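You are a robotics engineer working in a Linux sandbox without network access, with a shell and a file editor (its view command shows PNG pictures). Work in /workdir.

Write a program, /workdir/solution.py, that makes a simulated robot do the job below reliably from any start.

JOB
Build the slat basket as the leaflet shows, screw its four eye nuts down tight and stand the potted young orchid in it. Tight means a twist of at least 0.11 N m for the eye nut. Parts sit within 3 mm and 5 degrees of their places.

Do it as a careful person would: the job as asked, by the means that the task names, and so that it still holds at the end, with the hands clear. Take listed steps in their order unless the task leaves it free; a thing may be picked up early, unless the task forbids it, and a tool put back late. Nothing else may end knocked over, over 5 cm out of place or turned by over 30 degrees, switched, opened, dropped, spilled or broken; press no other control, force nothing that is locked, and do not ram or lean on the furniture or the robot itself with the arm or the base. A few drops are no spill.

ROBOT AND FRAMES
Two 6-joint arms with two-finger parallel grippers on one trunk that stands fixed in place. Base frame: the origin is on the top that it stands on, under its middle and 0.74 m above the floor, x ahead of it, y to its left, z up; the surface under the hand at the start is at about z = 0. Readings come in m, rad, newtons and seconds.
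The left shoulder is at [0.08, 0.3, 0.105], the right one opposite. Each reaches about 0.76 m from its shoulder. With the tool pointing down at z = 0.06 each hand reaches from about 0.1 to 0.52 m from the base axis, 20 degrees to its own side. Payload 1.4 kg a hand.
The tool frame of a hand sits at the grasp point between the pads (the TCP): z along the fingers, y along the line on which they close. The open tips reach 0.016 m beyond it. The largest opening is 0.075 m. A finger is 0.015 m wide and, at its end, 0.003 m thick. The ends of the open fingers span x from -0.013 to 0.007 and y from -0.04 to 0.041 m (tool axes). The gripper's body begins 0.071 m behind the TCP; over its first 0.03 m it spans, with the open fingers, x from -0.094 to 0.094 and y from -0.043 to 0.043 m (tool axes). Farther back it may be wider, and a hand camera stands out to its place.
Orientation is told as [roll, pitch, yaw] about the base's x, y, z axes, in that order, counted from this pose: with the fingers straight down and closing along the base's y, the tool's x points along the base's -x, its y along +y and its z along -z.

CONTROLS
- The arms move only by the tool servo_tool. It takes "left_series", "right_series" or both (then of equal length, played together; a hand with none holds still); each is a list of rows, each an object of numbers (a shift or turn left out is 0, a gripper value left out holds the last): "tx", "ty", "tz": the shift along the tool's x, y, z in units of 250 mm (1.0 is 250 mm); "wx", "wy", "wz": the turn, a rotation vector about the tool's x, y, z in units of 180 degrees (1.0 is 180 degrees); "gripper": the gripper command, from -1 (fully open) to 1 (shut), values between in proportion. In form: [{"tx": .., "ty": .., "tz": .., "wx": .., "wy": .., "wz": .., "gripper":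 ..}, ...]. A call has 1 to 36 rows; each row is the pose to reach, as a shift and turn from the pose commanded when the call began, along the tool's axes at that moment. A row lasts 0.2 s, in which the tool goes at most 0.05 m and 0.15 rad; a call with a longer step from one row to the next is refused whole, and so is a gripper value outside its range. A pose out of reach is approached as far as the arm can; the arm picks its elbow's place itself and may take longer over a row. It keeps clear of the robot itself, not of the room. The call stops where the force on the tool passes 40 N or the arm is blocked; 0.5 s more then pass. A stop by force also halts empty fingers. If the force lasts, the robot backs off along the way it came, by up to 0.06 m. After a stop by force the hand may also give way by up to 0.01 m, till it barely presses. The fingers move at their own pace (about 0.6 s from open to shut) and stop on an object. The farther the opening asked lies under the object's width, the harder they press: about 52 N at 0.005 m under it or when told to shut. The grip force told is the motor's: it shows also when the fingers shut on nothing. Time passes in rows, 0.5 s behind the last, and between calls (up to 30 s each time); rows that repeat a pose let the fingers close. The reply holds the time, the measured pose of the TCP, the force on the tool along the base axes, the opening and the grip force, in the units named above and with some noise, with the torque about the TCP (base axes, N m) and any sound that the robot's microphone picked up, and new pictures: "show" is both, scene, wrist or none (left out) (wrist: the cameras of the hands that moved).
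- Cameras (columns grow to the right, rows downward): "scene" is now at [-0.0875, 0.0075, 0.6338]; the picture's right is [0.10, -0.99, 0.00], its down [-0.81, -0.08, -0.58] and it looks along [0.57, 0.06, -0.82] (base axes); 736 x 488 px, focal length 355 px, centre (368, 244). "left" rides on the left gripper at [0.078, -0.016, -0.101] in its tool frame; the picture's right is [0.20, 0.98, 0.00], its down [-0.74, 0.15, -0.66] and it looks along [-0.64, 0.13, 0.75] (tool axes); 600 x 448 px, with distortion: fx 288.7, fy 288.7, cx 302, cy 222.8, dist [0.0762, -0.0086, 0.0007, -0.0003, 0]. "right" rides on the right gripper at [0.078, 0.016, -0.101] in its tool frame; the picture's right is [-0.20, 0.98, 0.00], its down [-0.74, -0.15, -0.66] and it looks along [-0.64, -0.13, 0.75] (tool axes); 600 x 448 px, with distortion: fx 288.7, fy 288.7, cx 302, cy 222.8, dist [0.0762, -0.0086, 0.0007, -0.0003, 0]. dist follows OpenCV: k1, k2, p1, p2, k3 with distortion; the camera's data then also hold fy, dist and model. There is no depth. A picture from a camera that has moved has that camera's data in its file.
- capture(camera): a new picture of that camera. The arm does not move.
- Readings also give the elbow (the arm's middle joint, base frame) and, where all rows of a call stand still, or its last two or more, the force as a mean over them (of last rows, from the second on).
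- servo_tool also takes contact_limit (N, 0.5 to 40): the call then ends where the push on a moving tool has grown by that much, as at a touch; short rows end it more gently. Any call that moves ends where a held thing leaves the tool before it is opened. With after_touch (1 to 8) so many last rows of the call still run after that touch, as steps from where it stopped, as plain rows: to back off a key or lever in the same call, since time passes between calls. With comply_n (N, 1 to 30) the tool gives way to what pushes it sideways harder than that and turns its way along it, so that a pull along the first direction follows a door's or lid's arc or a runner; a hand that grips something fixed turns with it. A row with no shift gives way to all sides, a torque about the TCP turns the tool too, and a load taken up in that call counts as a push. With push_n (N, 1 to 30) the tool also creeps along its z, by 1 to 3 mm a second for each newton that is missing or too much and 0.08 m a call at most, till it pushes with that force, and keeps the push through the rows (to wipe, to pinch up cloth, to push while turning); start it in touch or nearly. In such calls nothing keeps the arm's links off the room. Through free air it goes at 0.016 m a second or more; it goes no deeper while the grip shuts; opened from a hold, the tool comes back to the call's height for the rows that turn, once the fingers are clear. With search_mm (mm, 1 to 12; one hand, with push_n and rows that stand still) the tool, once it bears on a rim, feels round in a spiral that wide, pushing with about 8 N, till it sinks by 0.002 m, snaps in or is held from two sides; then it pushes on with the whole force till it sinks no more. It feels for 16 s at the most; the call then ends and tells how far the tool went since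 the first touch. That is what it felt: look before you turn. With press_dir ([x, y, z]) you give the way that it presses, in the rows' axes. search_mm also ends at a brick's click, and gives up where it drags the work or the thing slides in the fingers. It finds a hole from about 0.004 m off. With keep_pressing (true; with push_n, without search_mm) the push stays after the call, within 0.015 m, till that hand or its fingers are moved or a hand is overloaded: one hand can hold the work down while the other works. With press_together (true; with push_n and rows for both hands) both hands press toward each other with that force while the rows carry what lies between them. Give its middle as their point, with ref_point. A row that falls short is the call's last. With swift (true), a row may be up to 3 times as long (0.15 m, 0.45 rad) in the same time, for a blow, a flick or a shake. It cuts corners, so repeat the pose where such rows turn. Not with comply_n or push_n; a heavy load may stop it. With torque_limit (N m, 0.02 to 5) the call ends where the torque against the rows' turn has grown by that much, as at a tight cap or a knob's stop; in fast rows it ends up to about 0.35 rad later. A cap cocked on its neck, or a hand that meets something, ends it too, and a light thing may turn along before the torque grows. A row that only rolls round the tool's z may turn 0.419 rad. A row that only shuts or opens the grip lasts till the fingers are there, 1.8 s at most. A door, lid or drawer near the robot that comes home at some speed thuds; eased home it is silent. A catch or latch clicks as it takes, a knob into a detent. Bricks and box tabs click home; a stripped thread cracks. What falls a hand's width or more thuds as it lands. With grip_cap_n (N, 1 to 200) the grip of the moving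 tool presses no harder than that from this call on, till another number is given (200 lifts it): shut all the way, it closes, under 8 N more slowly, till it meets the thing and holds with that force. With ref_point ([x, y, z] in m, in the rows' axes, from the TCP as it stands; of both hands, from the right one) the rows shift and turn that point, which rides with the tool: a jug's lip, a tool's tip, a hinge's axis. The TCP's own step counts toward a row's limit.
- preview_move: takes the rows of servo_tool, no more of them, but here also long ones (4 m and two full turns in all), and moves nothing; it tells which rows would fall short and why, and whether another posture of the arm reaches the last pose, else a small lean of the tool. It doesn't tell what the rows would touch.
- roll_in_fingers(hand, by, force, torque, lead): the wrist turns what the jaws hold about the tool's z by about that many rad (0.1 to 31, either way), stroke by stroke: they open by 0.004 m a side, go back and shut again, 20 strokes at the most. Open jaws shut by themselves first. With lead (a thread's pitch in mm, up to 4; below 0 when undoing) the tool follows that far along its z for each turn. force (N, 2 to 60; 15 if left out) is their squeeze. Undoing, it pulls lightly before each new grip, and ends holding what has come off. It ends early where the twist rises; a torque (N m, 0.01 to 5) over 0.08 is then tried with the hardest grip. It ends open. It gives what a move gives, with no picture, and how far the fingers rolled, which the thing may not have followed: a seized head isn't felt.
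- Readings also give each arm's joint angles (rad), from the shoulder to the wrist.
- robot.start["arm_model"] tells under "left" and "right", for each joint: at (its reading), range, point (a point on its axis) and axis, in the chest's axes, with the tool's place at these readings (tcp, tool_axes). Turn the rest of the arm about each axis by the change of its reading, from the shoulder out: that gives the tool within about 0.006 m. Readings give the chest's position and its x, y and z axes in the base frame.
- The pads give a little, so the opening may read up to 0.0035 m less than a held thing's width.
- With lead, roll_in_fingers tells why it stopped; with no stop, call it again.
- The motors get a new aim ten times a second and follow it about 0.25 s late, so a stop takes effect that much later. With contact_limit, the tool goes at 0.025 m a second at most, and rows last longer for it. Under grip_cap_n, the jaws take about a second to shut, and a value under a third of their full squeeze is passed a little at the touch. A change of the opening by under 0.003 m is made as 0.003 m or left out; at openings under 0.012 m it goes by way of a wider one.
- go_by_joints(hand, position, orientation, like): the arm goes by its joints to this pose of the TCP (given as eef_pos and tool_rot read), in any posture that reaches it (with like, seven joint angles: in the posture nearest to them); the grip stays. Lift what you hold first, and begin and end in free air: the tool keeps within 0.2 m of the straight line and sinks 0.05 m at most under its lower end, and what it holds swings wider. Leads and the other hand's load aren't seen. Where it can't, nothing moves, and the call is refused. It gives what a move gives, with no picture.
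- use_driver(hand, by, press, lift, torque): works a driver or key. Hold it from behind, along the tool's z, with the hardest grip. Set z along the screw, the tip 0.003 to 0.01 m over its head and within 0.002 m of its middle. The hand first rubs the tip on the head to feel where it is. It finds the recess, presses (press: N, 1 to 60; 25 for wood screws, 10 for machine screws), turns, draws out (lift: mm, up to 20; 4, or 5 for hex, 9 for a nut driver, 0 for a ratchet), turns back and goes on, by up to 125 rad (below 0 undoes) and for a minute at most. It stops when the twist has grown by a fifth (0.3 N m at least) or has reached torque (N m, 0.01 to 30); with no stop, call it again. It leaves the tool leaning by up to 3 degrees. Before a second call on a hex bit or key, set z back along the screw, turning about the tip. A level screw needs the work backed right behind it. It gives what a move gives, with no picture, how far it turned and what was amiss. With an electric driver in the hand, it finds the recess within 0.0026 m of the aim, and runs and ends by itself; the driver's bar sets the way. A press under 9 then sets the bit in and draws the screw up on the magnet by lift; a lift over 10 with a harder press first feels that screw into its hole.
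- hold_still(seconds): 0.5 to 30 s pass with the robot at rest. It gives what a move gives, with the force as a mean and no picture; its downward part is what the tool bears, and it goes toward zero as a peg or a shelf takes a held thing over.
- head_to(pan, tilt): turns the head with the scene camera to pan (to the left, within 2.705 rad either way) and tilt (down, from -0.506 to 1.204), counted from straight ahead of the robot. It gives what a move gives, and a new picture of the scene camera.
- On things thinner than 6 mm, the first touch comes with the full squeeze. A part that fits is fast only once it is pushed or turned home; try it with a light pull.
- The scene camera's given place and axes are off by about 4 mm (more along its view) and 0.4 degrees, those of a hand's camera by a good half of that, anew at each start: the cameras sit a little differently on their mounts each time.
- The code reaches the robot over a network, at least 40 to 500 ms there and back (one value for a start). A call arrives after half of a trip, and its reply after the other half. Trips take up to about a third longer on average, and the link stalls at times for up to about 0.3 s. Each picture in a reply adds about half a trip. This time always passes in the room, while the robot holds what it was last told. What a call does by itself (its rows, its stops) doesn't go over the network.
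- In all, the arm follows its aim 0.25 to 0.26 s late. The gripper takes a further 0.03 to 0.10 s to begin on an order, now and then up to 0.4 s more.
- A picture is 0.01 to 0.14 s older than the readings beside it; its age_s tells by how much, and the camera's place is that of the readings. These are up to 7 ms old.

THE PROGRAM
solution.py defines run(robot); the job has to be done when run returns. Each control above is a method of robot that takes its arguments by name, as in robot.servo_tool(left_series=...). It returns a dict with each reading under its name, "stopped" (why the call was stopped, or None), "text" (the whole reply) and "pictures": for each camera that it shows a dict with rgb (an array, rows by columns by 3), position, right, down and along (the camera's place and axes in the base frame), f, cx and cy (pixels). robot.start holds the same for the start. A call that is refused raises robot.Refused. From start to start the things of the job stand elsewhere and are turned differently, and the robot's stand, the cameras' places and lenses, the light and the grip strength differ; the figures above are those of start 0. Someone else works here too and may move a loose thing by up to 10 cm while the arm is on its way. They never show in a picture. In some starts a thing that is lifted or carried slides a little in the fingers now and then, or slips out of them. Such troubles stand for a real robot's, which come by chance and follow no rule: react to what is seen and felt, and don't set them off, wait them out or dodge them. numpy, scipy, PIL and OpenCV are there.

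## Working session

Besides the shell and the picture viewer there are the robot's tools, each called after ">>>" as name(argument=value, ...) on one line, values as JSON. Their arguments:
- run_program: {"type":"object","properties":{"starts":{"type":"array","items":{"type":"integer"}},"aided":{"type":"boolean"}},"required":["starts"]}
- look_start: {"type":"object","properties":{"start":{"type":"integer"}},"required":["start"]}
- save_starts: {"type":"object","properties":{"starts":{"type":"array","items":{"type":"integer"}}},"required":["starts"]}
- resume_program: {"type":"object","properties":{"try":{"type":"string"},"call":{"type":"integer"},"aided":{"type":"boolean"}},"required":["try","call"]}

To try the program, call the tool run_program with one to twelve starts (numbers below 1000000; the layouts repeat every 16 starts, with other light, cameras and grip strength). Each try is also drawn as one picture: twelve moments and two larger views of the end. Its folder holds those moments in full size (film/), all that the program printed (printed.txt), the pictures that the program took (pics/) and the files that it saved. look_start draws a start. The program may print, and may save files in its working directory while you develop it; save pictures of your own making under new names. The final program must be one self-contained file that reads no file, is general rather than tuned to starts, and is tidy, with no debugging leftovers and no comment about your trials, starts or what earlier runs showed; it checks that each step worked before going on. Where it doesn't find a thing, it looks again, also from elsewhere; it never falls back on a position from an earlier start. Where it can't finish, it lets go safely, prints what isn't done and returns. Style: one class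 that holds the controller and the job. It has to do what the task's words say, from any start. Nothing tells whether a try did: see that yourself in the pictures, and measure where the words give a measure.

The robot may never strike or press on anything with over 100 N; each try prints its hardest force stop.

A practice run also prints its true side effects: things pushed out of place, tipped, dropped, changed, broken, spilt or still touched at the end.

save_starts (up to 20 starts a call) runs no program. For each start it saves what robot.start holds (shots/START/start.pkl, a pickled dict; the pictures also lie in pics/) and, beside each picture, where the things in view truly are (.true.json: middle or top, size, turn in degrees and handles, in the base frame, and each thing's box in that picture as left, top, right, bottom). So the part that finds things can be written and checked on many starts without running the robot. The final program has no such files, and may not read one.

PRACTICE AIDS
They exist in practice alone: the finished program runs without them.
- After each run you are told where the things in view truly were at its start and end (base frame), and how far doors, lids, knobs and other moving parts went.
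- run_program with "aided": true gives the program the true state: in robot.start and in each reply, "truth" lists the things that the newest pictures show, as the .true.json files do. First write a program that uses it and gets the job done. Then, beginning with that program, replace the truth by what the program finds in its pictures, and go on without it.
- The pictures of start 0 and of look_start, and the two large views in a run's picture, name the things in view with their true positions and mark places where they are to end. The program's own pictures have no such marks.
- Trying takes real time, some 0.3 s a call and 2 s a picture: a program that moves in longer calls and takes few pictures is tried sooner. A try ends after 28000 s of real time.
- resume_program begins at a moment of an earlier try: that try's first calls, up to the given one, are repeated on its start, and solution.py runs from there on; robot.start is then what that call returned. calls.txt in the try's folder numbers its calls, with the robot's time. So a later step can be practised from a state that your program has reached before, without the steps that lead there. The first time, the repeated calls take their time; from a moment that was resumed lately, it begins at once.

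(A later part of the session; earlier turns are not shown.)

```bash
cd /workdir; cat src/m_arm.py src/n_world.py
```

```text
class BasketBuilder:
    """Controls both arms and does the job."""

    def __init__(self, robot):
        self.robot = robot
        self.reply = robot.start
        self.arms = {hand: arm_geometry(robot.start, hand) for hand in HANDS}
        for hand, arm in self.arms.items():
            arm.shift, arm.errors, arm.doubt = np.zeros(3), np.zeros(len(ERROR_SIZES)), np.diag(ERROR_SIZES ** 2)
            arm.aim = self.read_pose(hand)
            arm.mount = inv(arm.aim) @ picture_pose(robot.start['pictures'][hand])
            arm.sightings, arm.stands, arm.shunned, arm.calibrated = [], [], [], False
            arm.load, arm.parked, arm.rests = None, False, 1
        self.basket = SimpleNamespace(form=FLOOR, shape=FLOOR.shape, pose=None, seats=[], nuts=[], loose=False)
        self.parts, self.dismissed, self.unused, self.idle = [], [], dict(COUNTS), 0
        self.fixtures, self.chosen_site, self.sited = np.zeros(GRID.shape[:2], np.float32), None, False

    @property
    def site(self):
        """Where the basket is built."""
        return self.basket.pose if self.sited else self.chosen_site

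    # ------------------------------------------------------------ readings and calibration

    def call(self, control, **arguments):
        self.reply = {**self.reply, 'pictures': {}, **getattr(self.robot, control)(**arguments)}
        return self.reply

    def read_pose(self, hand):
        rotation = Rotation.from_euler('xyz', self.reply[hand + '_tool_rot']).as_matrix() @ DOWN
        return frame(rotation, self.reply[hand + '_eef_pos'] + self.arms[hand].shift)

    def angles(self, hand):
        arm = self.arms[hand]
        return true_angles(arm, inverse(arm, self.read_pose(hand))[0], arm.errors)

    def tool(self, hand):
        """Where the tool is, as far as the calibration tells."""
        return forward(self.arms[hand], self.angles(hand))[0]

    def opening(self, hand):
        return self.reply[hand + '_grip_width']

    def motor_angles(self, hand, angles):
        """What the motors have to read for the joints to be at these angles."""
        arm = self.arms[hand]
        read = np.array(angles, float)
        for _ in range(3):
            read = read + angles - true_angles(arm, read, arm.errors)
        return read

    def look(self, hand):
        """The hand camera's view, from the last reply if that holds one."""
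        if hand not in self.reply.get('pictures', {}):
            self.call('capture', camera=hand)
        arm, picture = self.arms[hand], self.reply['pictures'][hand]
        read = inverse(arm, frame(EYE, arm.shift) @ picture_pose(picture) @ inv(arm.mount))[0]
        view = make_view(picture, camera_pose(arm, read, arm.errors))
        view.hand, view.read = hand, read
        view.tool = forward(arm, true_angles(arm, read, arm.errors))[0]
        for side in (-1, 1):
            finger = (FINGER + [0, self.opening(hand) / 2 + 0.001, 0]) * [1, side, 1]
            cover(view, place(view.tool, finger), 3)
        cover(view, place(view.tool, RAIL), 5)
        return view

    def seen_doubt(self, view, pose, doubt):
        """Covariance of where a thing of known pose appears, owing to the arm's play and to this
        doubt about its errors."""
        arm = self.arms[view.hand]
        relative = inv(view.pose) @ pose
        slopes = np.array([offset(pose, camera_pose(arm, view.read, arm.errors + 1e-4 * one) @ relative)
                           for one in np.eye(len(ERROR_SIZES))]).T / 1e-4
        play = slopes[:, :6] * PLAY
        return slopes @ doubt @ slopes.T + play @ play.T + spread(0.001, 0.001, 0.0002, 0.0002)

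    def learn_errors(self, view, fit):
        """Take in a sighting of the basket; solve anew for the arm's errors and for where the basket
        stood in each round of sightings."""
        arm, count = self.arms[view.hand], len(ERROR_SIZES)
        noise = self.seen_doubt(view, fit.pose, 0 * arm.doubt) + inv(fit.information + inv(spread(0.1, 0.1, 0.1, 0.1)))
        arm.sightings.append((view.read, inv(view.pose) @ fit.pose, np.linalg.cholesky(inv(noise)).T, len(arm.stands) - 1))
        read, seen, weight, which = (np.array(column) for column in zip(*arm.sightings))
        guesses = np.r_[0 * ERROR_SIZES, np.ravel(arm.stands)]
        sizes = np.r_[ERROR_SIZES, [0.008, 0.008, 0.02] * len(arm.stands)]

        def misfit(scaled):
            values = guesses + sizes * scaled
            poses = camera_pose(arm, read, values[:count]) @ seen
            due = values[count:].reshape(-1, 3)[which]
            steps = np.c_[rotvec(poses[:, :3, :3] @ about(2, -due[:, 2])), poses[:, :3, 3] - due * [1, 1, 0]]
            steps = np.einsum('nij,nj->ni', weight, steps)
            return np.r_[(steps / (1 + (steps ** 2).sum(1, keepdims=True) / 30) ** 0.25).ravel(), scaled]

        result = least_squares(misfit, np.r_[arm.errors / ERROR_SIZES, np.zeros(len(sizes) - count)], max_nfev=25)
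        values = guesses + sizes * result.x
        arm.errors, arm.limits = values[:count], arm.ranges + values[:6, None]
        arm.doubt = (inv(result.jac.T @ result.jac) * np.outer(sizes, sizes))[:count, :count]
        self.basket.pose = flat(*values[-3:])

    # ------------------------------------------------------------ moving

    def servo(self, hand, poses, opening=None, after=0, look=False, free=False, **options):
        """Play these poses (as the motors read them), one a row, and change the opening after so many.
        In free air the place where the tool comes to rest tells its aim. True if nothing stopped it."""
        arm = self.arms[hand]
        for begin in range(0, len(poses), 36):
            part, rows = poses[begin:begin + 36], []
            for number, step in enumerate(inv(arm.aim) @ np.array(part), begin):
                values = np.r_[step[:3, 3] / 0.25, rotvec(step[:3, :3]) / np.pi].round(7)
                rows.append(dict(zip(('tx', 'ty', 'tz', 'wx', 'wy', 'wz'), values.tolist())))
                if opening is not None and number >= after:
                    rows[-1]['gripper'] = float(np.clip(1 - 2 * opening / WIDEST, -1, 1))
            show = 'wrist' if look and begin + 36 >= len(poses) else 'none'
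            reply = self.call('servo_tool', **{hand + '_series': rows}, show=show, **options)
            if reply['stopped'] or 'out of reach' in reply['text']:
                arm.aim, arm.rests = self.read_pose(hand), 0
                return False
            arm.aim = part[-1]
        if free:
            arm.rests += 1
            arm.aim = nudge(arm.aim, offset(arm.aim, self.read_pose(hand)) / min(arm.rests, 12))
        return True

    def set_opening(self, hand, opening, **options):
        self.servo(hand, [self.arms[hand].aim] * 3, opening, **options)

    def rows_along(self, hand, angles, pace, start):
        """Rows from a pose (as read) through these joint angles, spaced by the pace (1 is the fastest)."""
        arm = self.arms[hand]
        read = np.vstack([inverse(arm, start)[0], self.motor_angles(hand, angles)])
        fine = np.vstack([np.linspace(a, b, 20, endpoint=False) for a, b in zip(read, read[1:])] + [read[-1:]])
        poses = forward(arm, fine)[0]
        turns = norm(rotvec(poses[1:, :3, :3] @ np.swapaxes(poses[:-1, :3, :3], 1, 2)), axis=1)
        effort = np.maximum(norm(np.diff(poses[:, :3, 3], axis=0), axis=1) / 0.045, turns / 0.135)
        effort = np.r_[0, np.cumsum(effort / np.repeat(np.broadcast_to(pace, len(angles)), 20) + 1e-9)]
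        marks = np.linspace(0, effort[-1], int(effort[-1]) + 2)[1:]
        return list(forward(arm, np.array([np.interp(marks, effort, joint) for joint in fine.T]).T)[0])

    def line(self, hand, goal):
        """Joint angles along the straight way to a pose."""
        start = self.tool(hand)
        step = offset(start, goal)
        count = 1 + int(max(norm(step[:3]) / 0.1, norm(step[3:]) / 0.01))
        angles, margins = inverse(self.arms[hand], nudge(start, np.arange(1, count + 1)[:, None] / count * step))
        if margins.min() < -0.03:
            raise Setback('a pose is out of reach')
        return angles

    def move(self, hand, goal, pace=0.4, **options):
        """Go straight to a pose in free air and come to rest there."""
        rows = self.rows_along(hand, self.line(hand, goal), pace, self.arms[hand].aim)
        self.arrive(hand, rows + rows[-1:], **options)

    def arrive(self, hand, rows, **options):
        arrived = self.servo(hand, rows, free=True, **options)
        self.check_load(hand)
        if not arrived:
            self.arms[hand].shunned.append(rows[-1])
            raise Setback('the arm was stopped on its way')

    def glide(self, hand, goal, pace, **options):
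        """Go straight to a pose, keeping the tool's present lag behind its aim. True if nothing stopped it."""
        start = self.read_pose(hand)
        lag = offset(start, self.arms[hand].aim)
        rows = self.rows_along(hand, self.line(hand, goal), pace, start)
        return self.servo(hand, [nudge(row, lag) for row in rows], **options)

    def settle(self, hand, goal, within, tries):
        """Take out what is left of the way to a pose."""
        for _ in range(tries):
            miss = offset(self.tool(hand), goal)
            if norm(miss[3:5]) < within and abs(miss[5]) < 2 * within and norm(miss[:3]) < 0.01:
                return
            self.glide(hand, goal, 0.3)

    def lower(self, hand, goal, beyond, pace, limit, **options):
        """Go down to a pose and a little beyond it, till something is touched. How far above the pose that is."""
        gap = np.inf
        for _ in range(4):
            untouched = self.glide(hand, raised(goal, -beyond), pace, contact_limit=limit, **options)
            before, gap = gap, self.tool(hand)[2, 3] - goal[2, 3]
            if untouched or gap < 0.0015 or before - gap < 0.001:
                break
        return gap

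    def press(self, hand, goal):
        """Go down to a pose, or bear lightly on what is met before it, and take a picture."""
        gap = self.lower(hand, goal, 0, 0.07, 5)
        self.servo(hand, [raised(self.arms[hand].aim, -0.0016 * (gap > 0.002))], look=True)

    def check_load(self, hand):
        """Make sure that the load is in the fingers; if not, open them before they catch hold of it anyhow."""
        load = self.arms[hand].load
        if load and not -0.004 < self.opening(hand) - load.form.width < 0.004:
            self.arms[hand].load = None
            self.set_opening(hand, load.form.opening)
            raise Setback(f'the {load.form.kind} is not in the fingers')
    # ------------------------------------------------------------ finding things

    def things(self, but=None):
        """The basket and the loose parts, as far as they stand on the table."""
        loads = [but, *(arm.load for arm in self.arms.values())]
        return [thing for thing in (self.basket, *self.parts)
                if thing.pose is not None and all(thing is not load for load in loads)]

    def forget(self, thing):
        self.parts = [part for part in self.parts if part is not thing]

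    def dismiss(self, thing):
        """Forget a part, and be less ready to see one like it in that place."""
        self.forget(thing)
        self.dismissed.append(thing)

    def leniency(self):
        """By how much a merit may fall short, now that the job has not got on for some steps."""
        return 0.04 * min(self.idle, 6)

    def missing(self, kind):
        return max(self.unused[kind] - sum(part.form.kind == kind for part in self.parts), 0)

    def hide_robot(self, view):
        """Mark what the head's column and the arms hide from a camera."""
        cover(view, np.vstack([end + 0.04 * BALL for end in np.array([(0, 0, 0), (-0.1, 0, 0.35)])]), 2)
        for hand, arm in self.arms.items():
            cover(view, np.vstack([arm.foot + z * UP + 0.048 * BALL for z in (0, 0.095)]), 2)
            if not view.hand:
                tool, joints = forward(arm, self.angles(hand))
                for ends in zip(joints, joints[1:]):
                    cover(view, np.vstack([end + 0.045 * BALL for end in ends]), 2)
                cover(view, place(tool, np.vstack([PALM, FINGER_EDGES])), 2)

    def within_reach(self):
        nearest = np.min([norm(GRID - arm.base, axis=2) for arm in self.arms.values()], axis=0)
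        return (nearest < 0.68) & (GRID[..., 0] > -0.1)

    def find_basket(self, view):
        """Find the basket in this view, first at its last known place, and tell whether it is there."""
        basket = self.basket

        def guesses():
            if basket.pose is not None:
                yield [basket.pose]
            level = FLOOR_TOP + LAYER * len(basket.seats) / 4
            for foot in sightings(view, FLOOR.patch, ANY, level, self.within_reach(), 5):
                yield [foot @ flat(0, 0, quarter * np.pi / 2) for quarter in range(4 if basket.seats else 2)]

        def worth(fit):
            return merit(fit) - (0.04 * norm(offset(basket.pose, fit.pose)[:3]) if basket.seats else 0)

        for poses in guesses():
            fits = [locate(view, basket.shape, pose, spread(0.01, 0.08, 0.008, 0.001)) for pose in poses]
            best = max(filter(None, fits), key=worth, default=None)
            if best and merit(best) > LIKELY - self.leniency():
                basket.pose = grounded(best.pose)
                return True
        return False

    def find_parts(self, view):
        """Add the loose parts that this view shows to those already known."""
        def worth(part):
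            doubts = sum(other.form.kind == part.form.kind and apart(other.pose, part.pose) < 0.04 for other in self.dismissed)
            return part.merit - 0.2 * min(doubts, 2)

        if self.missing('orchid') and not self.unused['nut']:  # it may stand in the basket, but askew
            pot = identify(view, FORMS['orchid'][:1], raised(self.basket.pose, FLOOR_TOP), [(self.basket.shape, self.basket.pose)])
            self.parts += [pot] * bool(worth(pot) > SURE - self.leniency())
        hide(view, self.things())
        for kind, forms in FORMS.items():
            if self.missing(kind):
                form = forms[0]
                feet = sightings(view, form.patch, form.colour, form.level, self.within_reach(), self.missing(kind) + 4)
                for part in sorted((identify(view, forms, foot) for foot in feet), key=worth, reverse=True):
                    points = place(part.pose, np.vstack(part.shape.pieces))
                    shown = in_sight(view, 0.7 * points + 0.3 * points.mean(0)).mean() > 0.4
                    alone = all(apart(part.pose, thing.pose) > 0.015 for thing in self.things())
                    if shown and alone and self.missing(kind) and worth(part) > SURE - self.leniency():
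                        self.parts.append(part)
                        hide(view, [part])

    def scene_view(self, pan, tilt):
        picture = self.call('head_to', pan=pan, tilt=tilt)['pictures']['scene']
        view = make_view(picture, picture_pose(picture))
        self.hide_robot(view)
        return view

    def share_in_view(self, view, part):
        others = [(other.shape, other.pose) for other in self.things(but=part)]
        return in_sight(view, place(part.pose, np.vstack(part.shape.pieces)), others).mean()

    def may_be_there(self, view, part):
        """Whether a known part is hidden from this view, or seen in its place."""
        if self.share_in_view(view, part) < 0.7:
            return True
        found = identify(view, [part.form], grounded(part.pose @ inv(part.form.rest)))
        return found.merit > LIKELY and apart(found.pose, part.pose) < 0.02

    def survey(self):
        """Find the basket, the loose parts and whatever else stands on the table."""
        for hand in HANDS:
            self.park(hand)
        view = self.scene_view(0.0, 1.0)
        if not (self.find_basket(view) or any(self.find_basket(self.scene_view(*head)) for head in ((0.3, 0.85), (-0.3, 1.15)))):
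            raise Setback('the basket is not to be seen')
        self.parts = [part for part in self.parts if self.may_be_there(view, part)]
        self.find_parts(view)
        self.fixtures = fixtures(view)
        if any(map(self.missing, COUNTS)):
            self.search(view)
            hide(view, self.parts)
            self.fixtures = fixtures(view)

    def lookouts(self, hand, spots):
        """Tool poses in free air all round an arm, and for each which of these spots its camera sees from there."""
        arm, field = self.arms[hand], self.field()
        swing, reach, roll, height, tilt, lean = np.random.default_rng(self.idle).uniform(
            (-1.5, 0.14, -np.pi, 0.13, -0.4, -0.3), (1.5, 0.5, np.pi, 0.2, 0.5, 0.3), (1500, 6)).T
        poses = flat(*arm.base[:2], swing) @ flat(reach, 0, roll, height) @ frame(about(1, -tilt) @ about(0, lean) @ DOWN)
        poses = poses[self.rate(hand, poses, WIDEST, field) < 1][:200]
        cameras = poses @ arm.mount
        x, y, depth = np.moveaxis(place(inv(cameras), spots), -1, 0)
        framed = (abs(x) < 0.7 * depth) & (abs(y + 0.25 * depth) < 0.3 * depth) & (depth < 0.35)
        return poses, framed & ~screened(spots, cameras[:, None, :3, 3], field[0] * (field[0] > 0.06))

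    def search(self, scene):
        """Look for the missing parts with the hands' cameras, each time where most can be seen of what
        was hidden from the scene's view, or had a part's colour in it."""
        green, warm = from_above(scene, scene.colours[[GREEN, ANY]], 0.005, 0)
        bare = self.field([])
        vacant = (self.field()[0] == bare[0]) & (bare[2] < 0.1)
        central = np.where(GRID[..., 0] > 0.08, 1, 0.2) / (1 + (norm(GRID - (0.3, 0, 0), axis=2) / 0.42) ** 10)
        doubts = (vacant * central * (1 - green + 4 * warm))[::4, ::4]
        spots, doubts = GRID[::4, ::4][doubts > 0.03], doubts[doubts > 0.03]
        lookouts = {hand: self.lookouts(hand, spots) for hand in HANDS}
        for _ in range(6 + self.idle):
            gains = {hand: seen @ doubts * (0.6 if self.arms[hand].parked else 1) for hand, (_, seen) in lookouts.items()}
            hand = max(HANDS, key=lambda each: gains[each].max(initial=0))
            pose, seen = (column[gains[hand].argmax()] for column in lookouts[hand])
            doubts[seen] *= 0.2
            self.calibrate(hand)
            self.travel(hand, pose, WIDEST, look=True)
            view = self.look(hand)
            self.hide_robot(view)
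            self.find_parts(view)
            if not any(map(self.missing, COUNTS)):
                return

    def beside(self, pose, but):
        """Shapes and poses of the tall things near a pose."""
        return [(thing.shape, thing.pose) for thing in self.things(but)
                if thing.form.kind in ('floor', 'orchid') and apart(thing.pose, pose) < 0.2]

    def sight(self, view, thing, side, yaw, turns=(0,)):
        """The fit of a thing in a hand's view, within these errors of its known pose (or of that pose
        turned by one of these angles); or None. Away from the basket the arm is less sure of the table's height."""
        arm, others = self.arms[view.hand], self.beside(thing.pose, thing)
        if arm.load:
            others.append((arm.load.shape, view.tool @ arm.load.held))

        def best_fit(tilt, height):
            doubt = self.seen_doubt(view, thing.pose, arm.doubt) + spread(tilt, yaw, side, height)
            fits = [locate(view, thing.shape, thing.pose @ flat(0, 0, angle), doubt, others) for angle in turns]
            return max((fit for fit in fits if fit and merit(fit) > LIKELY), key=merit, default=None)

        fit = best_fit(0.003, 0.001)
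        if thing is self.basket or fit and fit.edges > 0.85:
            return fit
        other = best_fit(0.015, 0.006)
        return other if other and (not fit or merit(other) > merit(fit) + 0.04) else fit

    def sight_load(self, view):
        """Find out how the load sits in the fingers."""
        self.check_load(view.hand)
        load = self.arms[view.hand].load
        axes = np.kron(np.eye(2), view.tool[:3, :3])
        doubt = axes @ np.diag(np.square(load.play)) @ axes.T
        for start, widen in ((load.taken, 1), (load.held, 1 if load.form.kind == 'nut' else 16)):
            fit = locate(view, load.shape, view.tool @ start, widen * doubt, self.beside(view.tool, load))
            if fit:
                load.held = inv(view.tool) @ fit.pose
                return True
        return False

    def calibrate(self, hand):
        """Learn an arm's errors by looking at the basket from postures as unlike as can be. The arm's
        foot is then taken to stand so that it sees the basket where the other cameras do."""
        arm, basket = self.arms[hand], self.basket
        if arm.calibrated:
            return
        bearing = np.arctan2(*(basket.pose[:2, 3] - arm.base[:2])[::-1])
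        yaw, tilt, lean, back, height = np.array(list(itertools.product(
            bearing + np.arange(-3, 4) * 0.45, (0, 0.3, 0.6), (-0.35, 0, 0.35), (-0.02, 0.06, 0.14, 0.22), (0.145, 0.18)))).T
        poses = flat(*basket.pose[:2, 3], yaw) @ frame(about(1, -tilt) @ about(0, lean) @ DOWN, np.c_[-back, 0 * back, height])
        middles = place(inv(poses @ arm.mount), basket.pose[None, :3, 3] + FLOOR_TOP * UP)[:, 0]
        costs = self.rate(hand, poses, WIDEST, self.field()) + 8 * norm(middles, axis=1)
        costs[(abs(middles[:, :2]) > middles[:, 2:] * [0.5, 0.45]).any(1)] = np.inf
        angles, unlike = inverse(arm, poses)[0], np.full(len(poses), 1.5)
        first, wanted, seen = basket.pose, 3 if len(arm.sightings) > 3 else 5, 0
        for _ in range(wanted + 2):
            best = (costs - 2 * unlike).argmin()
            if seen == wanted or costs[best] > 12:
                break
            unlike, costs[best] = np.minimum(unlike, norm((angles - angles[best]) * [2, 2, 2, 2, 2, 1], axis=1)), np.inf
            self.travel(hand, poses[best], WIDEST, look=True)
            view = self.look(hand)
            turns = (0,) if seen or basket.seats else (0, np.pi / 2)  # from afar, the way its boards run hardly shows
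            fit = self.sight(view, basket, 0.003 if seen else 0.008, 0.02, turns)
            if fit and not seen:
                arm.stands.append([*first[:2, 3], yaw_of(fit.pose) + wrap(yaw_of(first) - yaw_of(fit.pose), np.pi / 2)])
            if fit:
                self.learn_errors(view, fit)
                seen += 1
        if seen < 3:
            raise Setback('the basket is not where it was seen')
        shift = first[:3, 3] - basket.pose[:3, 3]
        arm.base, arm.shift, arm.calibrated = arm.base + shift, arm.shift + shift, True
        arm.aim, basket.pose = frame(EYE, shift) @ arm.aim, frame(EYE, shift) @ basket.pose
```

```bash
cd /workdir; cat src/o_plan.py
```

```text
    # ------------------------------------------------------------ finding room

    def field(self, things=None, table=0.0, extra=()):
        """Height maps of the fixtures, the robot's feet and these things, grown by each of the margins."""
        heights = np.maximum(self.fixtures, np.float32(table))
        for x, top in ((0, 0.12), (-0.03, 0.22), (-0.06, 0.6)):  # the head's column leans back
            stamp(heights, 0.055 * BALL + (x, 0, top))
        for arm in self.arms.values():
            stamp(heights, arm.foot + 0.055 * BALL + 0.1 * UP)
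            stamp(heights, arm.foot + np.sign(BALL) * [0.035, 0.1, 0.003])
        things = self.things() if things is None else things
        for shape, pose in [*((thing.shape, thing.pose) for thing in things), *extra]:
            for piece in shape.pieces:
                stamp(heights, place(pose, piece))
        return [cv2.dilate(heights + np.float32(margin) * (heights > 0), disc(margin)) for margin in MARGINS]

    def crowding(self, hand, angles, opening, field, load=None):
        """The cost of how near hand, arm and load come to other things in these postures."""
        tool, joints = forward(self.arms[hand], angles)
        carried = [PALM] + [(FINGER_EDGES + [0, opening / 2, 0]) * [1, side, 1] for side in (-1, 1)]
        if load:
            carried.append(place(load.held, np.vstack(load.shape.pieces)))
        links = (joints[:, 1:, None] + 0.045 * BALL[8:]).reshape(len(angles), 18, 3)
        return closeness(np.concatenate([place(tool, np.vstack(carried)), links], axis=1), field)

    def rate(self, hand, poses, opening=0.0, field=None, spare=0.0):
        """The cost of tool poses: for being near the arm's limits, the other arm's foot or a pose that has
        failed, for folding, stretching or swinging the arm far, and for being crowded. It is infinite out
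        of reach, or within the angle that the joints are to have to spare."""
        arm = self.arms[hand]
        angles, margins = inverse(arm, poses)
        reached = margins > spare + max(0.05 - 0.01 * self.idle, 0.005)
        own, other = (apart(poses, frame(EYE, arm.foot * [1, side, 1])) for side in (1, -1))
        excess = np.stack([angles[..., 2] - 2.35, abs(angles[..., 0]) - 1.6, own - 0.45, 0.17 - other], axis=-1)
        costs = np.where(reached, 0.08 / np.maximum(margins, 0.05) + np.maximum(excess, 0) @ [15, 5, 10, 250], np.inf)
        for failed in arm.shunned:
            costs += 4 * (norm((poses - failed) * [1, 1, 1, 6], axis=(-2, -1)) < 0.45)
        if field is not None:
            costs[reached] += self.crowding(hand, angles[reached], opening, field)
        return costs

    def ladder(self, hand, pose):
        """Heights and joint angles of steps up from a pose, with the tool leaned outward and drawn in or
        out no more than its reach demands."""
        arm = self.arms[hand]
        outward = unit((pose[:3, 3] - arm.base) * [1, 1, 0])
        lean, draw = (values.ravel() for values in np.meshgrid(np.arange(0, 1, 0.04), np.arange(-0.15, 0.3, 0.01)))
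        heights, rungs = [pose[2, 3]], [inverse(arm, pose)[0]]
        for lift in np.arange(0.02, 0.3 - pose[2, 3], 0.02):
            steps = np.c_[np.outer(lean, np.cross(outward, UP)), lift * UP - np.outer(draw, outward)]
            angles, margins = inverse(arm, nudge(pose, steps))
            costs = np.where(margins > 0.03, lean + 6 * abs(draw), np.inf)
            if np.isfinite(costs.min()):
                heights.append(pose[2, 3] + lift)
                rungs.append(angles[costs.argmin()])
        return np.array(heights), np.array(rungs)

    def travel(self, hand, goal, opening=None, look=False):
        """Go to a pose, or with None to the parking posture, as low as whatever stands in between allows."""
        arm, field, ways = self.arms[hand], self.field(table=0.001), []

        def crowding(angles):
            return self.crowding(hand, angles, max(self.opening(hand), opening or 0), field, arm.load)

        if goal is not None:
            self.park(HANDS[hand == HANDS[0]])
        ladders = self.ladder(hand, self.tool(hand)), (np.ones(1), PARKED[None]) if goal is None else self.ladder(hand, goal)
        for height in np.arange(0.04, 0.32, 0.02):
            up, down = (rungs[:np.searchsorted(heights, height) + 1] for heights, rungs in ladders)
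            across = crowding(np.linspace(up[-1], down[-1], 40))
            leaving, nearing = ((costs - np.minimum.accumulate(costs)).max() for costs in map(crowding, (up, down)))
            ways.append((across.max() + 4 * across.mean() + leaving + nearing + 2 * height, leaving, up[1:], down[::-1]))
        cost, leaving, up, down = min(ways, key=lambda way: way[0])
        if goal is not None and cost - leaving > BLOCKED and self.idle < PATIENCE / 2:
            arm.shunned.append(goal)
            raise Setback('there is no free way to a pose')
        rows = self.rows_along(hand, np.vstack([up, down]), np.r_[[0.7] * len(up), 1, [0.7] * (len(down) - 1)], arm.aim)
        arm.parked = False
        self.arrive(hand, rows + rows[-1:] * look, opening=opening, after=len(rows) // 2, look=look)
        arm.parked = goal is None

    def park(self, hand):
        if not self.arms[hand].parked:
            self.travel(hand, None)

    # ------------------------------------------------------------ choosing

    def ways(self, kind):
        """The places that a thing of this kind can take next, and for each the poses that it has to pass."""
        if kind == 'floor':
            return [None, None], np.array([self.site @ flat(0, 0, flip, [0, 0.03]) for flip in (0, np.pi)])
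        places, poses = zip(*ways_in(kind, self.basket.seats, self.basket.nuts))
        return places, self.site @ np.array(poses)

    def way_costs(self, hand, holds, poses, opening, field):
        """The cost of each way for each hold."""
        return self.rate(hand, poses @ inv(holds)[:, None, None], opening, field).mean(2)

    def picking_costs(self, hand, form, poses, field):
        """By pose and grip: the cost of getting the hand round a thing, and of not seeing it from above it."""
        tools = poses[:, None] @ form.grips
        hovers = raised(tools, form.hovers[0])
        middles, eyes = place(poses, [form.middle]), (hovers @ self.arms[hand].mount)[..., :3, 3]
        unseen = 6 * screened(middles, eyes, field[0]) + 3 * screened(middles, eyes, field[1] - 0.007)
        return form.costs + self.rate(hand, tools, form.opening, field) + self.rate(hand, hovers) / 2 + unseen

    def grip_costs(self, form, poses, field):
        """By hand, pose and grip: the cost of picking a thing up there, and of getting it to its place from that hold."""
        costs, beside = [], self.field([part for part in self.parts if part.form is not form])
        for hand in HANDS:
            after = np.where(form.fit, 0.0, DETOUR)
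            if form.becomes:
                after += DETOUR
            else:
                way = self.way_costs(hand, form.holds[form.fit], self.ways(form.kind)[1], form.width + 0.012, beside)
                after[form.fit] = np.minimum(way.min(1), DETOUR)
            costs.append(after + 0.3 * self.arms[hand].parked + self.picking_costs(hand, form, poses, field))
        return np.array(costs)

    def choose_grip(self, things):
        """The hand, thing and grip that cost least. If all are hemmed in, a neighbour of theirs is chosen."""
        neighbours = [part for part in self.parts if 0 < min(apart(part.pose, thing.pose) for thing in things) < 0.16]
        for group in (things, neighbours):
            costs = np.array([self.best_grip(thing) for thing in group]).reshape(-1, 3)
            if costs[:, 0].min(initial=np.inf) < BLOCKED:
                best = costs[:, 0].argmin()
                return HANDS[int(costs[best, 1])], group[best], int(costs[best, 2])
        for thing in things:
            self.dismiss(thing)
        raise Setback(f'there is no way to grip the {things[0].form.kind}')

    def best_grip(self, thing):
        costs = self.grip_costs(thing.form, thing.pose[None], self.field(self.things(but=thing)))[:, 0]
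        return costs.min(), *np.unravel_index(costs.argmin(), costs.shape)

    def choose_way(self, hand, kind):
        """The place that the load is to take and its pose there (in the site's frame); None if it
        isn't of this kind, or if the hand can't get it there from this hold."""
        load = self.arms[hand].load
        if load.form.kind != kind or load.form.becomes or not load.form.fit[load.grip]:
            return None
        places, poses = self.ways(load.form.kind)
        costs = self.way_costs(hand, load.held[None], poses, load.form.width + 0.012, self.field(self.parts))[0]
        return (places[costs.argmin()], inv(self.site) @ poses[costs.argmin(), 0]) if costs.min() < 2 * DETOUR else None

    def choose_spot(self, hand):
        """A clear spot for the load from which it is easy to go on: the form it will rest in, its
        foot, and its pose as it is let go."""
        load, rng = self.arms[hand].load, np.random.default_rng(0)
        tipped = load.form.becomes and load.form.fit[load.grip]
        form, releases = (load.form.becomes, load.form.release) if tipped else (load.form, load.form.rest[None])
        field = self.field(extra=[(BUILT, self.site)])
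        feet = flat(*rng.uniform((0.05, -0.55, 0), (0.55, 0.55, 2 * np.pi), (4000, 3)).T)
        costs = 2 * closeness(place(feet @ form.rest, np.vstack(form.shape.pieces)), field)
        costs += np.where(apart(feet, load.pose) < 0.12, 3, apart(feet, self.tool(hand)))
        costs += 12 * (apart(feet, self.site) < 1.1 * form.berth) + 2 * (apart(feet, flat(0, 0)) < 0.22)
        costs += 2.5 * (apart(np.linspace(self.tool(hand), feet, 8)[2:], self.site).min(0) < 0.1)  # not across the basket
        feet, costs = feet[costs < 12], costs[costs < 12]
        tools = raised(feet[:, None] @ releases @ inv(load.held), 0.003)
        putting = self.rate(hand, tools, load.form.opening, field) + self.rate(hand, raised(tools, 0.03)) / 2
        costs += putting.min(1)
        few = np.argsort(costs + rng.uniform(0, 3, len(costs)))[:200]
        costs = costs[few] + self.grip_costs(form, feet[few] @ form.rest, field).min((0, 2))
        if not costs.min(initial=np.inf) < BLOCKED + DETOUR:
            raise Setback(f'there is no room for the {form.kind}')
        best = few[costs.argmin()]
        return form, feet[best], feet[best] @ releases[putting[best].argmin()]

    def in_the_way(self, site):
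        """The parts that lie where the basket would stand, or where the hands need room, or that its walls
        would make hard to grip."""
        fields = self.field([], extra=[(BUILT, site)]), self.field([])

        def hindrance(part):
            form, points = part.form, place(inv(site) @ part.pose, np.vstack(part.shape.pieces))
            walled, free = (min((self.picking_costs(hand, form, part.pose[None], field) + DETOUR * ~form.fit).min() for hand in HANDS)
                            for field in fields)
            under = (abs(points[:, :2]).max(1) < LENGTH / 2 + 0.022).any()
            return under or apart(part.pose, site) < form.berth or walled > free + DETOUR + 1

        return [part for part in self.parts if apart(part.pose, site) < 0.3 and hindrance(part)]

    def choose_site(self):
        """Where to build: there the arms reach all seats and rods well, and little has to be moved."""
        x, y, yaw = (values.ravel() for values in np.meshgrid(
            np.arange(0.2, 0.29, 0.015), np.arange(-0.12, 0.13, 0.03), np.arange(0, np.pi, np.pi / 12)))
        sites, field = np.concatenate([self.basket.pose[None], flat(x, y, yaw)]), self.field([])
        costs = np.r_[0, np.full(len(x), 3.0)] + closeness(place(sites, np.vstack(FLOOR.shape.pieces)), field)
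        costs += sum(3 * (apart(sites, part.pose) < part.form.berth) + 1.5 * (apart(sites, part.pose) < 0.11) for part in self.parts)
        for kind, (form, *_) in reversed(FORMS.items()):
            ways, holds = ways_in(kind, [], []), form.holds[form.fit & (form.costs < 0.2)]
            holds = holds[np.unique(holds[:, :3, 2].round(2), axis=0, return_index=True)[1]]
            for spot in {spot for spot, _ in ways}:
                poses = np.array([poses for where, poses in ways if where == spot][::1 + (len(ways) > 20)])
                tools = sites[:, None, None, None] @ (poses @ inv(holds)[:, None, None])
                each = np.array([self.rate(hand, tools, form.width, field, 0.05).mean(3).min((1, 2)) for hand in HANDS])
                costs += np.minimum(each.min(0), 20) + 0.25 * np.minimum(each.max(0), 3)
                sites, costs = sites[costs < costs.min() + 10], costs[costs < costs.min() + 10]
        return sites[min(np.argsort(costs)[:20], key=lambda best: costs[best] + len(self.in_the_way(sites[best])))]
```

```bash
cd /workdir; cat src/p_job.py
```

```text
    # ------------------------------------------------------------ picking up and putting down

    def take(self, hand, thing, grip):
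        """Grip a thing and lift it a little. False if it doesn't lie as it was thought to."""
        form = thing.form
        hold, side, yaw = form.grips[grip], 0.009, 0.1
        self.travel(hand, raised(thing.pose @ hold, form.hovers[0]), form.opening, look=True)
        for hover in form.hovers[1:] + form.hovers[-1:] * 3:
            view, expected = self.look(hand), thing.pose
            fit = self.sight(view, thing, side, yaw)
            if not fit:
                hidden = form.kind == 'nut' and self.share_in_view(view, thing) < 0.5
                if hidden and self.idle % 2:  # other grips have shown no more of it
                    break
                self.arms[hand].shunned.append(thing.pose @ hold)
                if not hidden:
                    self.find_again(view, thing)
                return False
            thing.pose, side, yaw = fit.pose, 0.002, 0.03
            if self.turned_over(view, thing) or apart(fit.pose, expected) > 0.03:
                return False
            miss = offset(self.tool(hand), raised(thing.pose @ hold, hover))
            if norm(miss[3:]) < 0.01 and norm(miss[:3]) < 0.15:
                break
            self.move(hand, raised(thing.pose @ hold, hover), look=True)
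        self.grasp(hand, thing, grip)
        self.move(hand, raised(thing.pose @ hold, min(form.hovers[0], 0.035)), look=True)
        self.sight_load(self.look(hand))
        return True

    def grasp(self, hand, thing, grip):
        """From just above a thing, grip it."""
        arm, form = self.arms[hand], thing.form
        goal = thing.pose @ form.grips[grip]
        self.move(hand, raised(goal, 0.013))
        self.settle(hand, raised(goal, 0.013), 0.0012, 2)
        gap = self.lower(hand, goal, 0.003, 0.05, 3) if form.touch else self.lower(hand, goal, 0, 0.12, 8)
        if gap > (0.006 if form.touch else 0.004):
            arm.shunned.append(goal)
            raise Setback(f'the fingers met something at the {form.kind}')
        self.set_opening(hand, 0, grip_cap_n=form.squeeze)
        if form.width < 0.009 < self.opening(hand):  # the fingers have caught a nut's collar
            self.set_opening(hand, form.opening)
            self.glide(hand, raised(self.tool(hand), 0.004), 0.12)
            self.set_opening(hand, 0)
            thing.pose = raised(thing.pose, 0.004)
        self.forget(thing)
        arm.load, thing.grip, lying = thing, grip, inv(self.tool(hand)) @ thing.pose
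        thing.held = thing.taken = gripped(form, lying)
        thing.play = np.hypot(form.play, offset(thing.taken, lying) * [0.4, 0, 0.4, 0, 0, 0])  # it may square up only in part
        self.check_load(hand)

    def turned_over(self, view, thing):
        """Whether a nut's outline or a slat's holes show that it rests in another form than was
        thought; it is then noted so."""
        kind, foot, form = thing.form.kind, grounded(thing.pose @ inv(thing.form.rest)), thing.form
        if kind == 'nut':
            found = identify(view, FORMS[kind], foot)
            if found.merit > SURE:
                form, foot = found.form, found.pose @ inv(found.form.rest)
        elif 'slat' in kind and holes_show(view, thing.pose) is not None:
            form = FORMS[kind][int(holes_show(view, thing.pose) < 0.35)]
        if form is thing.form:
            return False
        thing.form, thing.pose = form, foot @ form.rest
        return True

    def find_again(self, view, thing):
        """Look for a part, which isn't where it was expected, in the rest of the hand's view."""
        count = len(self.parts)
        if thing is not self.basket:
            self.forget(thing)
            self.hide_robot(view)
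            self.find_parts(view)
        self.dismiss(thing)
        if thing is self.basket or len(self.parts) < count:
            raise Setback(f'the {thing.form.kind} is not where it was seen')

    def pick_up(self, choices):
        """Take up the easiest of the things that a function lists, and tell with which hand."""
        for _ in range(6):
            if not choices():
                raise Setback('a part is not to be found')
            hand, thing, grip = self.choose_grip(choices())
            if not self.arms[hand].calibrated:
                self.calibrate(hand)
            elif self.take(hand, thing, grip):
                return hand
        raise Setback('a part could not be picked up')

    def lay(self, hand, pose):
        """Set the load down on the table in this pose and let it go."""
        load = self.arms[hand].load
        self.travel(hand, raised(pose @ inv(load.held), 0.03), look=True)
        self.sight_load(self.look(hand))
        goal = pose @ inv(load.held)
        self.move(hand, raised(goal, 0.017))
        if self.lower(hand, goal, 0.008, 0.05, 3) > 0.012 + 0.002 * self.idle:
            self.arms[hand].shunned.append(goal)
            raise Setback(f'something lies under the {load.form.kind}')
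        self.let_go(hand, load.form.opening)

    def let_go(self, hand, opening):
        self.check_load(hand)
        self.set_opening(hand, opening)
        self.arms[hand].load = None

    def put_down(self, hand):
        """Put the load where it is out of the way and easy to go on with."""
        part = self.arms[hand].load
        form, foot, release = self.choose_spot(hand)
        self.lay(hand, release)
        part.form, part.pose = form, foot @ form.rest
        if part is not self.basket:
            self.parts.append(part)

    # ------------------------------------------------------------ the steps of the job

    def set_up_floor(self):
        """Clear a site that both arms reach and stand the basket's floor on it."""
        basket = self.basket
        if self.site is None:
            self.chosen_site = self.choose_site()
        turned = abs(wrap(yaw_of(self.site) - yaw_of(basket.pose), np.pi))
        if self.in_the_way(self.site):
            self.put_down(self.pick_up(lambda: self.in_the_way(self.site)))
        elif apart(self.site, basket.pose) < 0.012 and turned < 0.15:
            self.sited = True
        else:
            hand = self.pick_up(lambda: [basket])
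            way = self.choose_way(hand, 'floor')
            if not way:
                return self.put_down(hand)
            self.lay(hand, self.site @ way[1])
            basket.pose = self.site @ way[1]
            for arm in self.arms.values():
                arm.calibrated = False
            self.calibrate(hand)

    def add(self, kind):
        """Bring a part into the basket, or a step nearer to that."""
        def choices():
            hindrances = self.in_the_way(self.site) if 'slat' in kind and self.idle < PATIENCE / 3 else []
            return hindrances or [part for part in self.parts if part.form.kind == kind]

        hand = self.pick_up(choices)
        way = self.choose_way(hand, kind)
        if not way:
            return self.put_down(hand)
        {'nut': self.mount_nut, 'orchid': self.stand_orchid}.get(kind, self.thread_slat)(hand, *way)

    def note(self, kind, count=1):
        """Note that the basket has gained a part, or lost one."""
        self.unused[kind] -= count
        self.basket.shape = basket_shape(self.basket.seats, self.basket.nuts)

    def sight_basket(self, view, doubt):
        """The basket's pose as a hand's view shows it, likely within this distance of its known one."""
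        fit = self.sight(view, self.basket, doubt, 10 * doubt)
        if not fit or merit(fit) < LIKELY + 0.2:
            fit = max(filter(None, (fit, self.sight(view, self.basket, 0.015, 0.2))), key=merit, default=None)
        if not fit:
            raise Setback('the basket is not where it was seen')
        self.basket.pose = grounded(fit.pose)
        return fit.pose

    def compare(self, hand, doubt=0.002):
        """Find the load and the basket in the hand's view. Tells the basket's pose as seen, and the load's in its frame."""
        view = self.look(hand)
        self.sight_load(view)
        basket = self.sight_basket(view, doubt)
        return basket, inv(basket) @ view.tool @ self.arms[hand].load.held

    def bring_over(self, hand, pose, within=0.002):
        """Carry the load to a pose in the basket's frame, and tell the basket's pose as seen from there."""
        load = self.arms[hand].load
        self.travel(hand, self.basket.pose @ raised(pose, 0.004) @ inv(load.held), look=True)
        for doubt in (0.006, 0.002, 0.002):
            basket, found = self.compare(hand, doubt)
            miss = offset(found, pose)
            if norm(miss[3:5]) < within and norm(miss[:3]) < 0.03:
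                break
            self.move(hand, basket @ pose @ inv(load.held), look=True)
        return basket

    def onto_rods(self, hand, pose, holes, entered, tries):
        """Lower the load, which has holes in its underside, onto the rods' tips until they have entered
        to under a height. Its pose (in the basket's frame) has these holes on the table. Each new try
        makes up for the misses so far and goes a little to another side. Tells the basket's pose, or
        None if they don't enter."""
        arm, bias = self.arms[hand], np.zeros(2)
        basket = self.bring_over(hand, raised(pose, ROD_TOP + 0.007))
        for attempt in range(tries):
            aside = bias + 0.0006 * np.sqrt(max(attempt - 1, 0)) * about(2, 2.4 * attempt)[:2, 0]
            goal = basket @ flat(*aside) @ pose @ inv(arm.load.held)
            self.settle(hand, raised(goal, ROD_TOP + 0.003), 0.0005, 3)
            self.press(hand, raised(goal, ROD_TOP - 0.009))
            basket, found = self.compare(hand)
            misses = place(found, holes) - place(pose, holes)
            if misses[:, 2].max() < entered and norm(misses[:, :2], axis=1).max() < 0.0025:
                return basket
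            bias = np.clip((bias + aside - misses[:, :2].mean(0)) / 2, -0.002, 0.002)
            self.glide(hand, raised(self.tool(hand), ROD_TOP + 0.005 - misses[:, 2].min()), 0.2)
        return None

    def thread_slat(self, hand, seat, pose):
        """Slide the held slat down two rods into its seat."""
        load, holes = self.arms[hand].load, np.array([(-SPAN, 0, -LAYER), (SPAN, 0, -LAYER)]) / 2
        basket = self.onto_rods(hand, raised(pose, LAYER / 2 - pose[2, 3]), holes, ROD_TOP - 0.004, 8)
        if basket is None:
            raise Setback('the slat does not go onto the rods')
        gap = self.lower(hand, basket @ pose @ inv(load.held), 0, 0.2, 10)
        if gap > 0.004:
            raise Setback('the slat sticks on the rods')
        self.let_go(hand, 0.03)
        self.basket.seats.append(seat)
        self.note(load.form.kind)

    def mount_nut(self, hand, rod, pose):
        """Set the held nut on a rod's tip and screw it down."""
        pose = grounded(pose)
        for _ in range(3):
            self.gauge(hand, flat(-0.018 * np.sign(pose[0, 3]), 0, 0, STACK_TOP) @ pose)
            if self.onto_rods(hand, pose, np.zeros((1, 3)), ROD_TOP - 0.001, 3) is not None:
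                self.basket.nuts.append(rod)
                self.note('nut')
                return self.screw(hand, 0.0)
        raise Setback('the nut does not go onto its rod')

    def gauge(self, hand, pose):
        """Stand the held nut on a top slat. A picture tells only on which ray it lies; its height there tells where."""
        arm, nut = self.arms[hand], self.arms[hand].load
        basket = self.bring_over(hand, raised(pose, 0.014), 0.004)
        self.press(hand, basket @ raised(pose, -0.008) @ inv(nut.held))
        basket, found = self.compare(hand)
        eye = place(found @ inv(nut.held), arm.mount[:3, 3])
        ray = found[:3, 3] - eye
        if abs(found[2, 3] - STACK_TOP) < 0.007:
            nut.held = nut.taken = nut.held @ inv(found) @ frame(found[:3, :3], eye + ray * (STACK_TOP - eye[2]) / ray[2])
        self.glide(hand, raised(self.tool(hand), 0.014), 0.2)

    def screw(self, hand, angle):
        """Turn the held nut, which is this far into a half turn, down until it is tight. While it turns
        the hand bears on it, slanting toward the basket's middle, or the basket would turn along."""
        arm, nut = self.arms[hand], self.arms[hand].load
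        axis = self.tool(hand) @ nut.held
        axis = flat(*axis[:2, 3], yaw_of(axis) + angle, axis[2, 3])
        wanted = PUSH * (UP - 0.15 * unit((self.basket.pose - axis)[:3, 3] * [1, 1, 0]))
        sinks = np.array([-0.005 * UP, 0 * UP])  # of the aim: a fixed part, and one that turns with the hand
        arm.load, self.basket.loose, stops = None, True, 0

        def sweep(end, step=1.0, sunk=False):
            angles = np.linspace(angle, end, 2 + int(abs(end - angle) / step))
            shifts = frame(EYE, sunk * (sinks[0] + about(2, -angles) @ sinks[1]))
            tools = shifts @ axis @ flat(0, 0, -angles) @ inv(nut.held)
            return list(forward(arm, self.motor_angles(hand, inverse(arm, tools)[0]))[0])

        def bear(end, step=1.0, **limit):
            """Turn on to an angle with the aim sunk, and learn from the force how to sink it. Tells the twist."""
            nonlocal angle
            rows = sweep(end, step, True)
            if self.servo(hand, [arm.aim] + rows + rows[-1:], 0, swift=True, **limit):
                angle, miss = end, np.clip((self.reply[hand + '_force'] - wanted) / STIFFNESS, -0.003, 0.003) / 2
                sinks[:] = np.clip(sinks + [miss, about(2, angle) @ miss], (-0.005, -0.005, -0.011), 0.005)
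            else:
                angle += wrap(yaw_of(axis) - yaw_of(self.tool(hand) @ nut.held) - angle)
                sinks[:] *= 1 if self.twisted() else 0.7
            if abs(self.opening(hand) - nut.form.width) > 0.002:
                raise Setback('the fingers missed the eye of the nut')
            return self.reply[hand + '_wrist_torque'][2]

        def lean():
            for _ in range(3):
                bear(angle)
                if norm(self.reply[hand + '_force'] - wanted) < 0.25 * PUSH:
                    return

        def wring():
            """Turn on in small steps. Tells the twist that is reached, as a mean of two readings."""
            lean()
            twists = [bear(angle + 0.11, 0.04)]
            while len(twists) < 2 or len(twists) < 4 and np.mean(twists[-2:]) < TIGHT:
                twists.append(bear(angle + 0.11, 0.04))
            return np.mean(sorted(twists)[-2:])

        for _ in range(24):
            lean()
            bear(np.pi, 0.25, torque_limit=SEATED)
            stops = stops + 1 if self.twisted() else 0
            tight = stops > 0 and wring() > SEATED / stops
            if tight or angle > np.pi - 0.3:
                self.servo(hand, sweep(angle) + ([] if tight else sweep(angle - np.pi, 0.42)), 0.038, after=1, swift=True)
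                angle -= np.pi
            if tight:
                self.basket.loose = False
                return self.survey()  # the basket may have turned along
        raise Setback('the nut does not come tight')

    def twisted(self):
        """Whether the last move was ended by its limit on the torque."""
        return 'torque' in (self.reply['stopped'] or '')

    def resume_nut(self):
        """Grip the last nut, which was let go before it was tight, and go on screwing it down."""
        basket, form = self.basket, FORMS['nut'][0]
        ways = np.array([poses for _, poses in ways_in('nut', [], set(range(4)) - {basket.nuts[-1]})])
        costs = [self.way_costs(hand, form.holds[:1], basket.pose @ ways, 0.038, self.field(self.parts))[0] for hand in HANDS]
        side, way = np.unravel_index(np.argmin(costs), np.shape(costs))
        hand, start = HANDS[side], raised(ways[way, 1], -0.005)
        self.calibrate(hand)
        self.travel(hand, raised(basket.pose @ start @ form.grips[0], 0.03), 0.038, look=True)
        view = self.look(hand)
        start = self.sight_basket(view, 0.006) @ start
        fits = [locate(view, form.shape, start @ flat(0, 0, -angle), spread(0.02, 0.15, 0.001, 0.002))
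                for angle in np.arange(12) * np.pi / 12]
        fit = max(filter(None, fits), key=merit, default=None)
        if not fit or merit(fit) < (SURE + LIKELY) / 2:
            basket.nuts, basket.loose = basket.nuts[:-1], False
            self.note('nut', -1)
            raise Setback('the nut has come off its rod')
        angle = (yaw_of(start) - yaw_of(fit.pose)) % np.pi
        pose = flat(*fit.pose[:2, 3], yaw_of(start) - angle, fit.pose[2, 3])
        self.grasp(hand, SimpleNamespace(form=form, shape=form.shape, pose=pose), 0)
        self.screw(hand, angle)

    def stand_orchid(self, hand, _, pose):
        """Lower the held pot onto the middle of the basket's floor. It counts as a loose part until it is seen there."""
        pot = self.arms[hand].load
        goal = self.bring_over(hand, raised(pose, 0.1)) @ pose @ inv(pot.held)
        for _ in range(5):
            self.move(hand, raised(goal, 0.008))
            self.settle(hand, raised(goal, 0.006), 0.0005, 3)
            if self.lower(hand, goal, 0.005, 0.04, 3) > 0.006:
                raise Setback('something lies under the orchid')
            misses = self.off_middle(self.look(hand), pot)
            if not misses or norm(misses[0]) < 0.0011:
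                break
            goal = flat(*-0.7 * misses[0]) @ goal
        self.let_go(hand, 0.068)
        pot.pose = raised(grounded(self.tool(hand) @ pot.held), FLOOR_TOP)
        self.parts.append(pot)
        misses = []
        for height in (0.03, 0.045, 0.06):
            self.move(hand, raised(goal, height), look=True)
            misses += self.off_middle(self.look(hand), pot)
        if misses and norm(np.median(misses, axis=0)) < 0.0018 + 0.0003 * self.idle:
            self.note('orchid')

    def off_middle(self, view, pot):
        """How far from the middle of the basket's floor the pot stands, in a list that is empty if the view doesn't tell."""
        basket = self.sight(view, self.basket, 0.002, 0.02)
        fit = basket and locate(view, pot.shape, basket.pose @ flat(0, 0, 0, FLOOR_TOP), spread(0.004, 0.001, 0.003, 0.0005),
                                [(self.basket.shape, basket.pose)])
        return [(fit.pose - basket.pose @ flat(0, 0, 0, FLOOR_TOP))[:2, 3]] if fit else []

    # ------------------------------------------------------------ the whole job

    def next_step(self):
        """What has to be done next, as a method with its arguments."""
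        if not self.sited:
            return self.set_up_floor,
        if self.basket.loose:
            return self.resume_nut,
        if len(self.basket.seats) < 8:
            return self.add, layer_kind(len(self.basket.seats) // 2)
        return self.add, 'nut' if self.unused['nut'] else 'orchid'

    def empty_hands(self):
        for hand, arm in self.arms.items():
            if arm.load:
                self.put_down(hand)
            elif self.opening(hand) < FLOOR.opening:
                self.set_opening(hand, FLOOR.opening)

    def finish(self):
        """Let go of everything and take the arms out of the way."""
        self.empty_hands()
        for hand in HANDS:
            self.park(hand)

    def attempt(self, action, *arguments):
        """Do something, and tell whether it went well."""
        try:
            action(*arguments)
        except (Setback, self.robot.Refused, ValueError, cv2.error) as trouble:
            print(f'Setback: {trouble}.')
            return False
        return True

    def undone(self):
        """What is left to do, in words."""
        return [f'{count} x {kind} to put in' for kind, count in self.unused.items() if count] + [
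            'a nut to screw tight'] * self.basket.loose

    def build(self):
        """Take step after step, and look round anew after each setback."""
        well = False
        while self.undone() and self.idle < PATIENCE:
            before = self.sited, self.undone()
            well = (well or self.attempt(self.empty_hands) and self.attempt(self.survey)) and self.attempt(*self.next_step())
            self.idle = self.idle + 1 if before == (self.sited, self.undone()) else 0
        if not any(self.attempt(self.finish) for _ in range(3)):
            for hand in HANDS:
                self.attempt(self.set_opening, hand, WIDEST)
        print(f"Not done: {', '.join(self.undone())}." if self.undone() else 'The basket is built and the orchid stands in it.')


def run(robot):
    BasketBuilder(robot).build()
```

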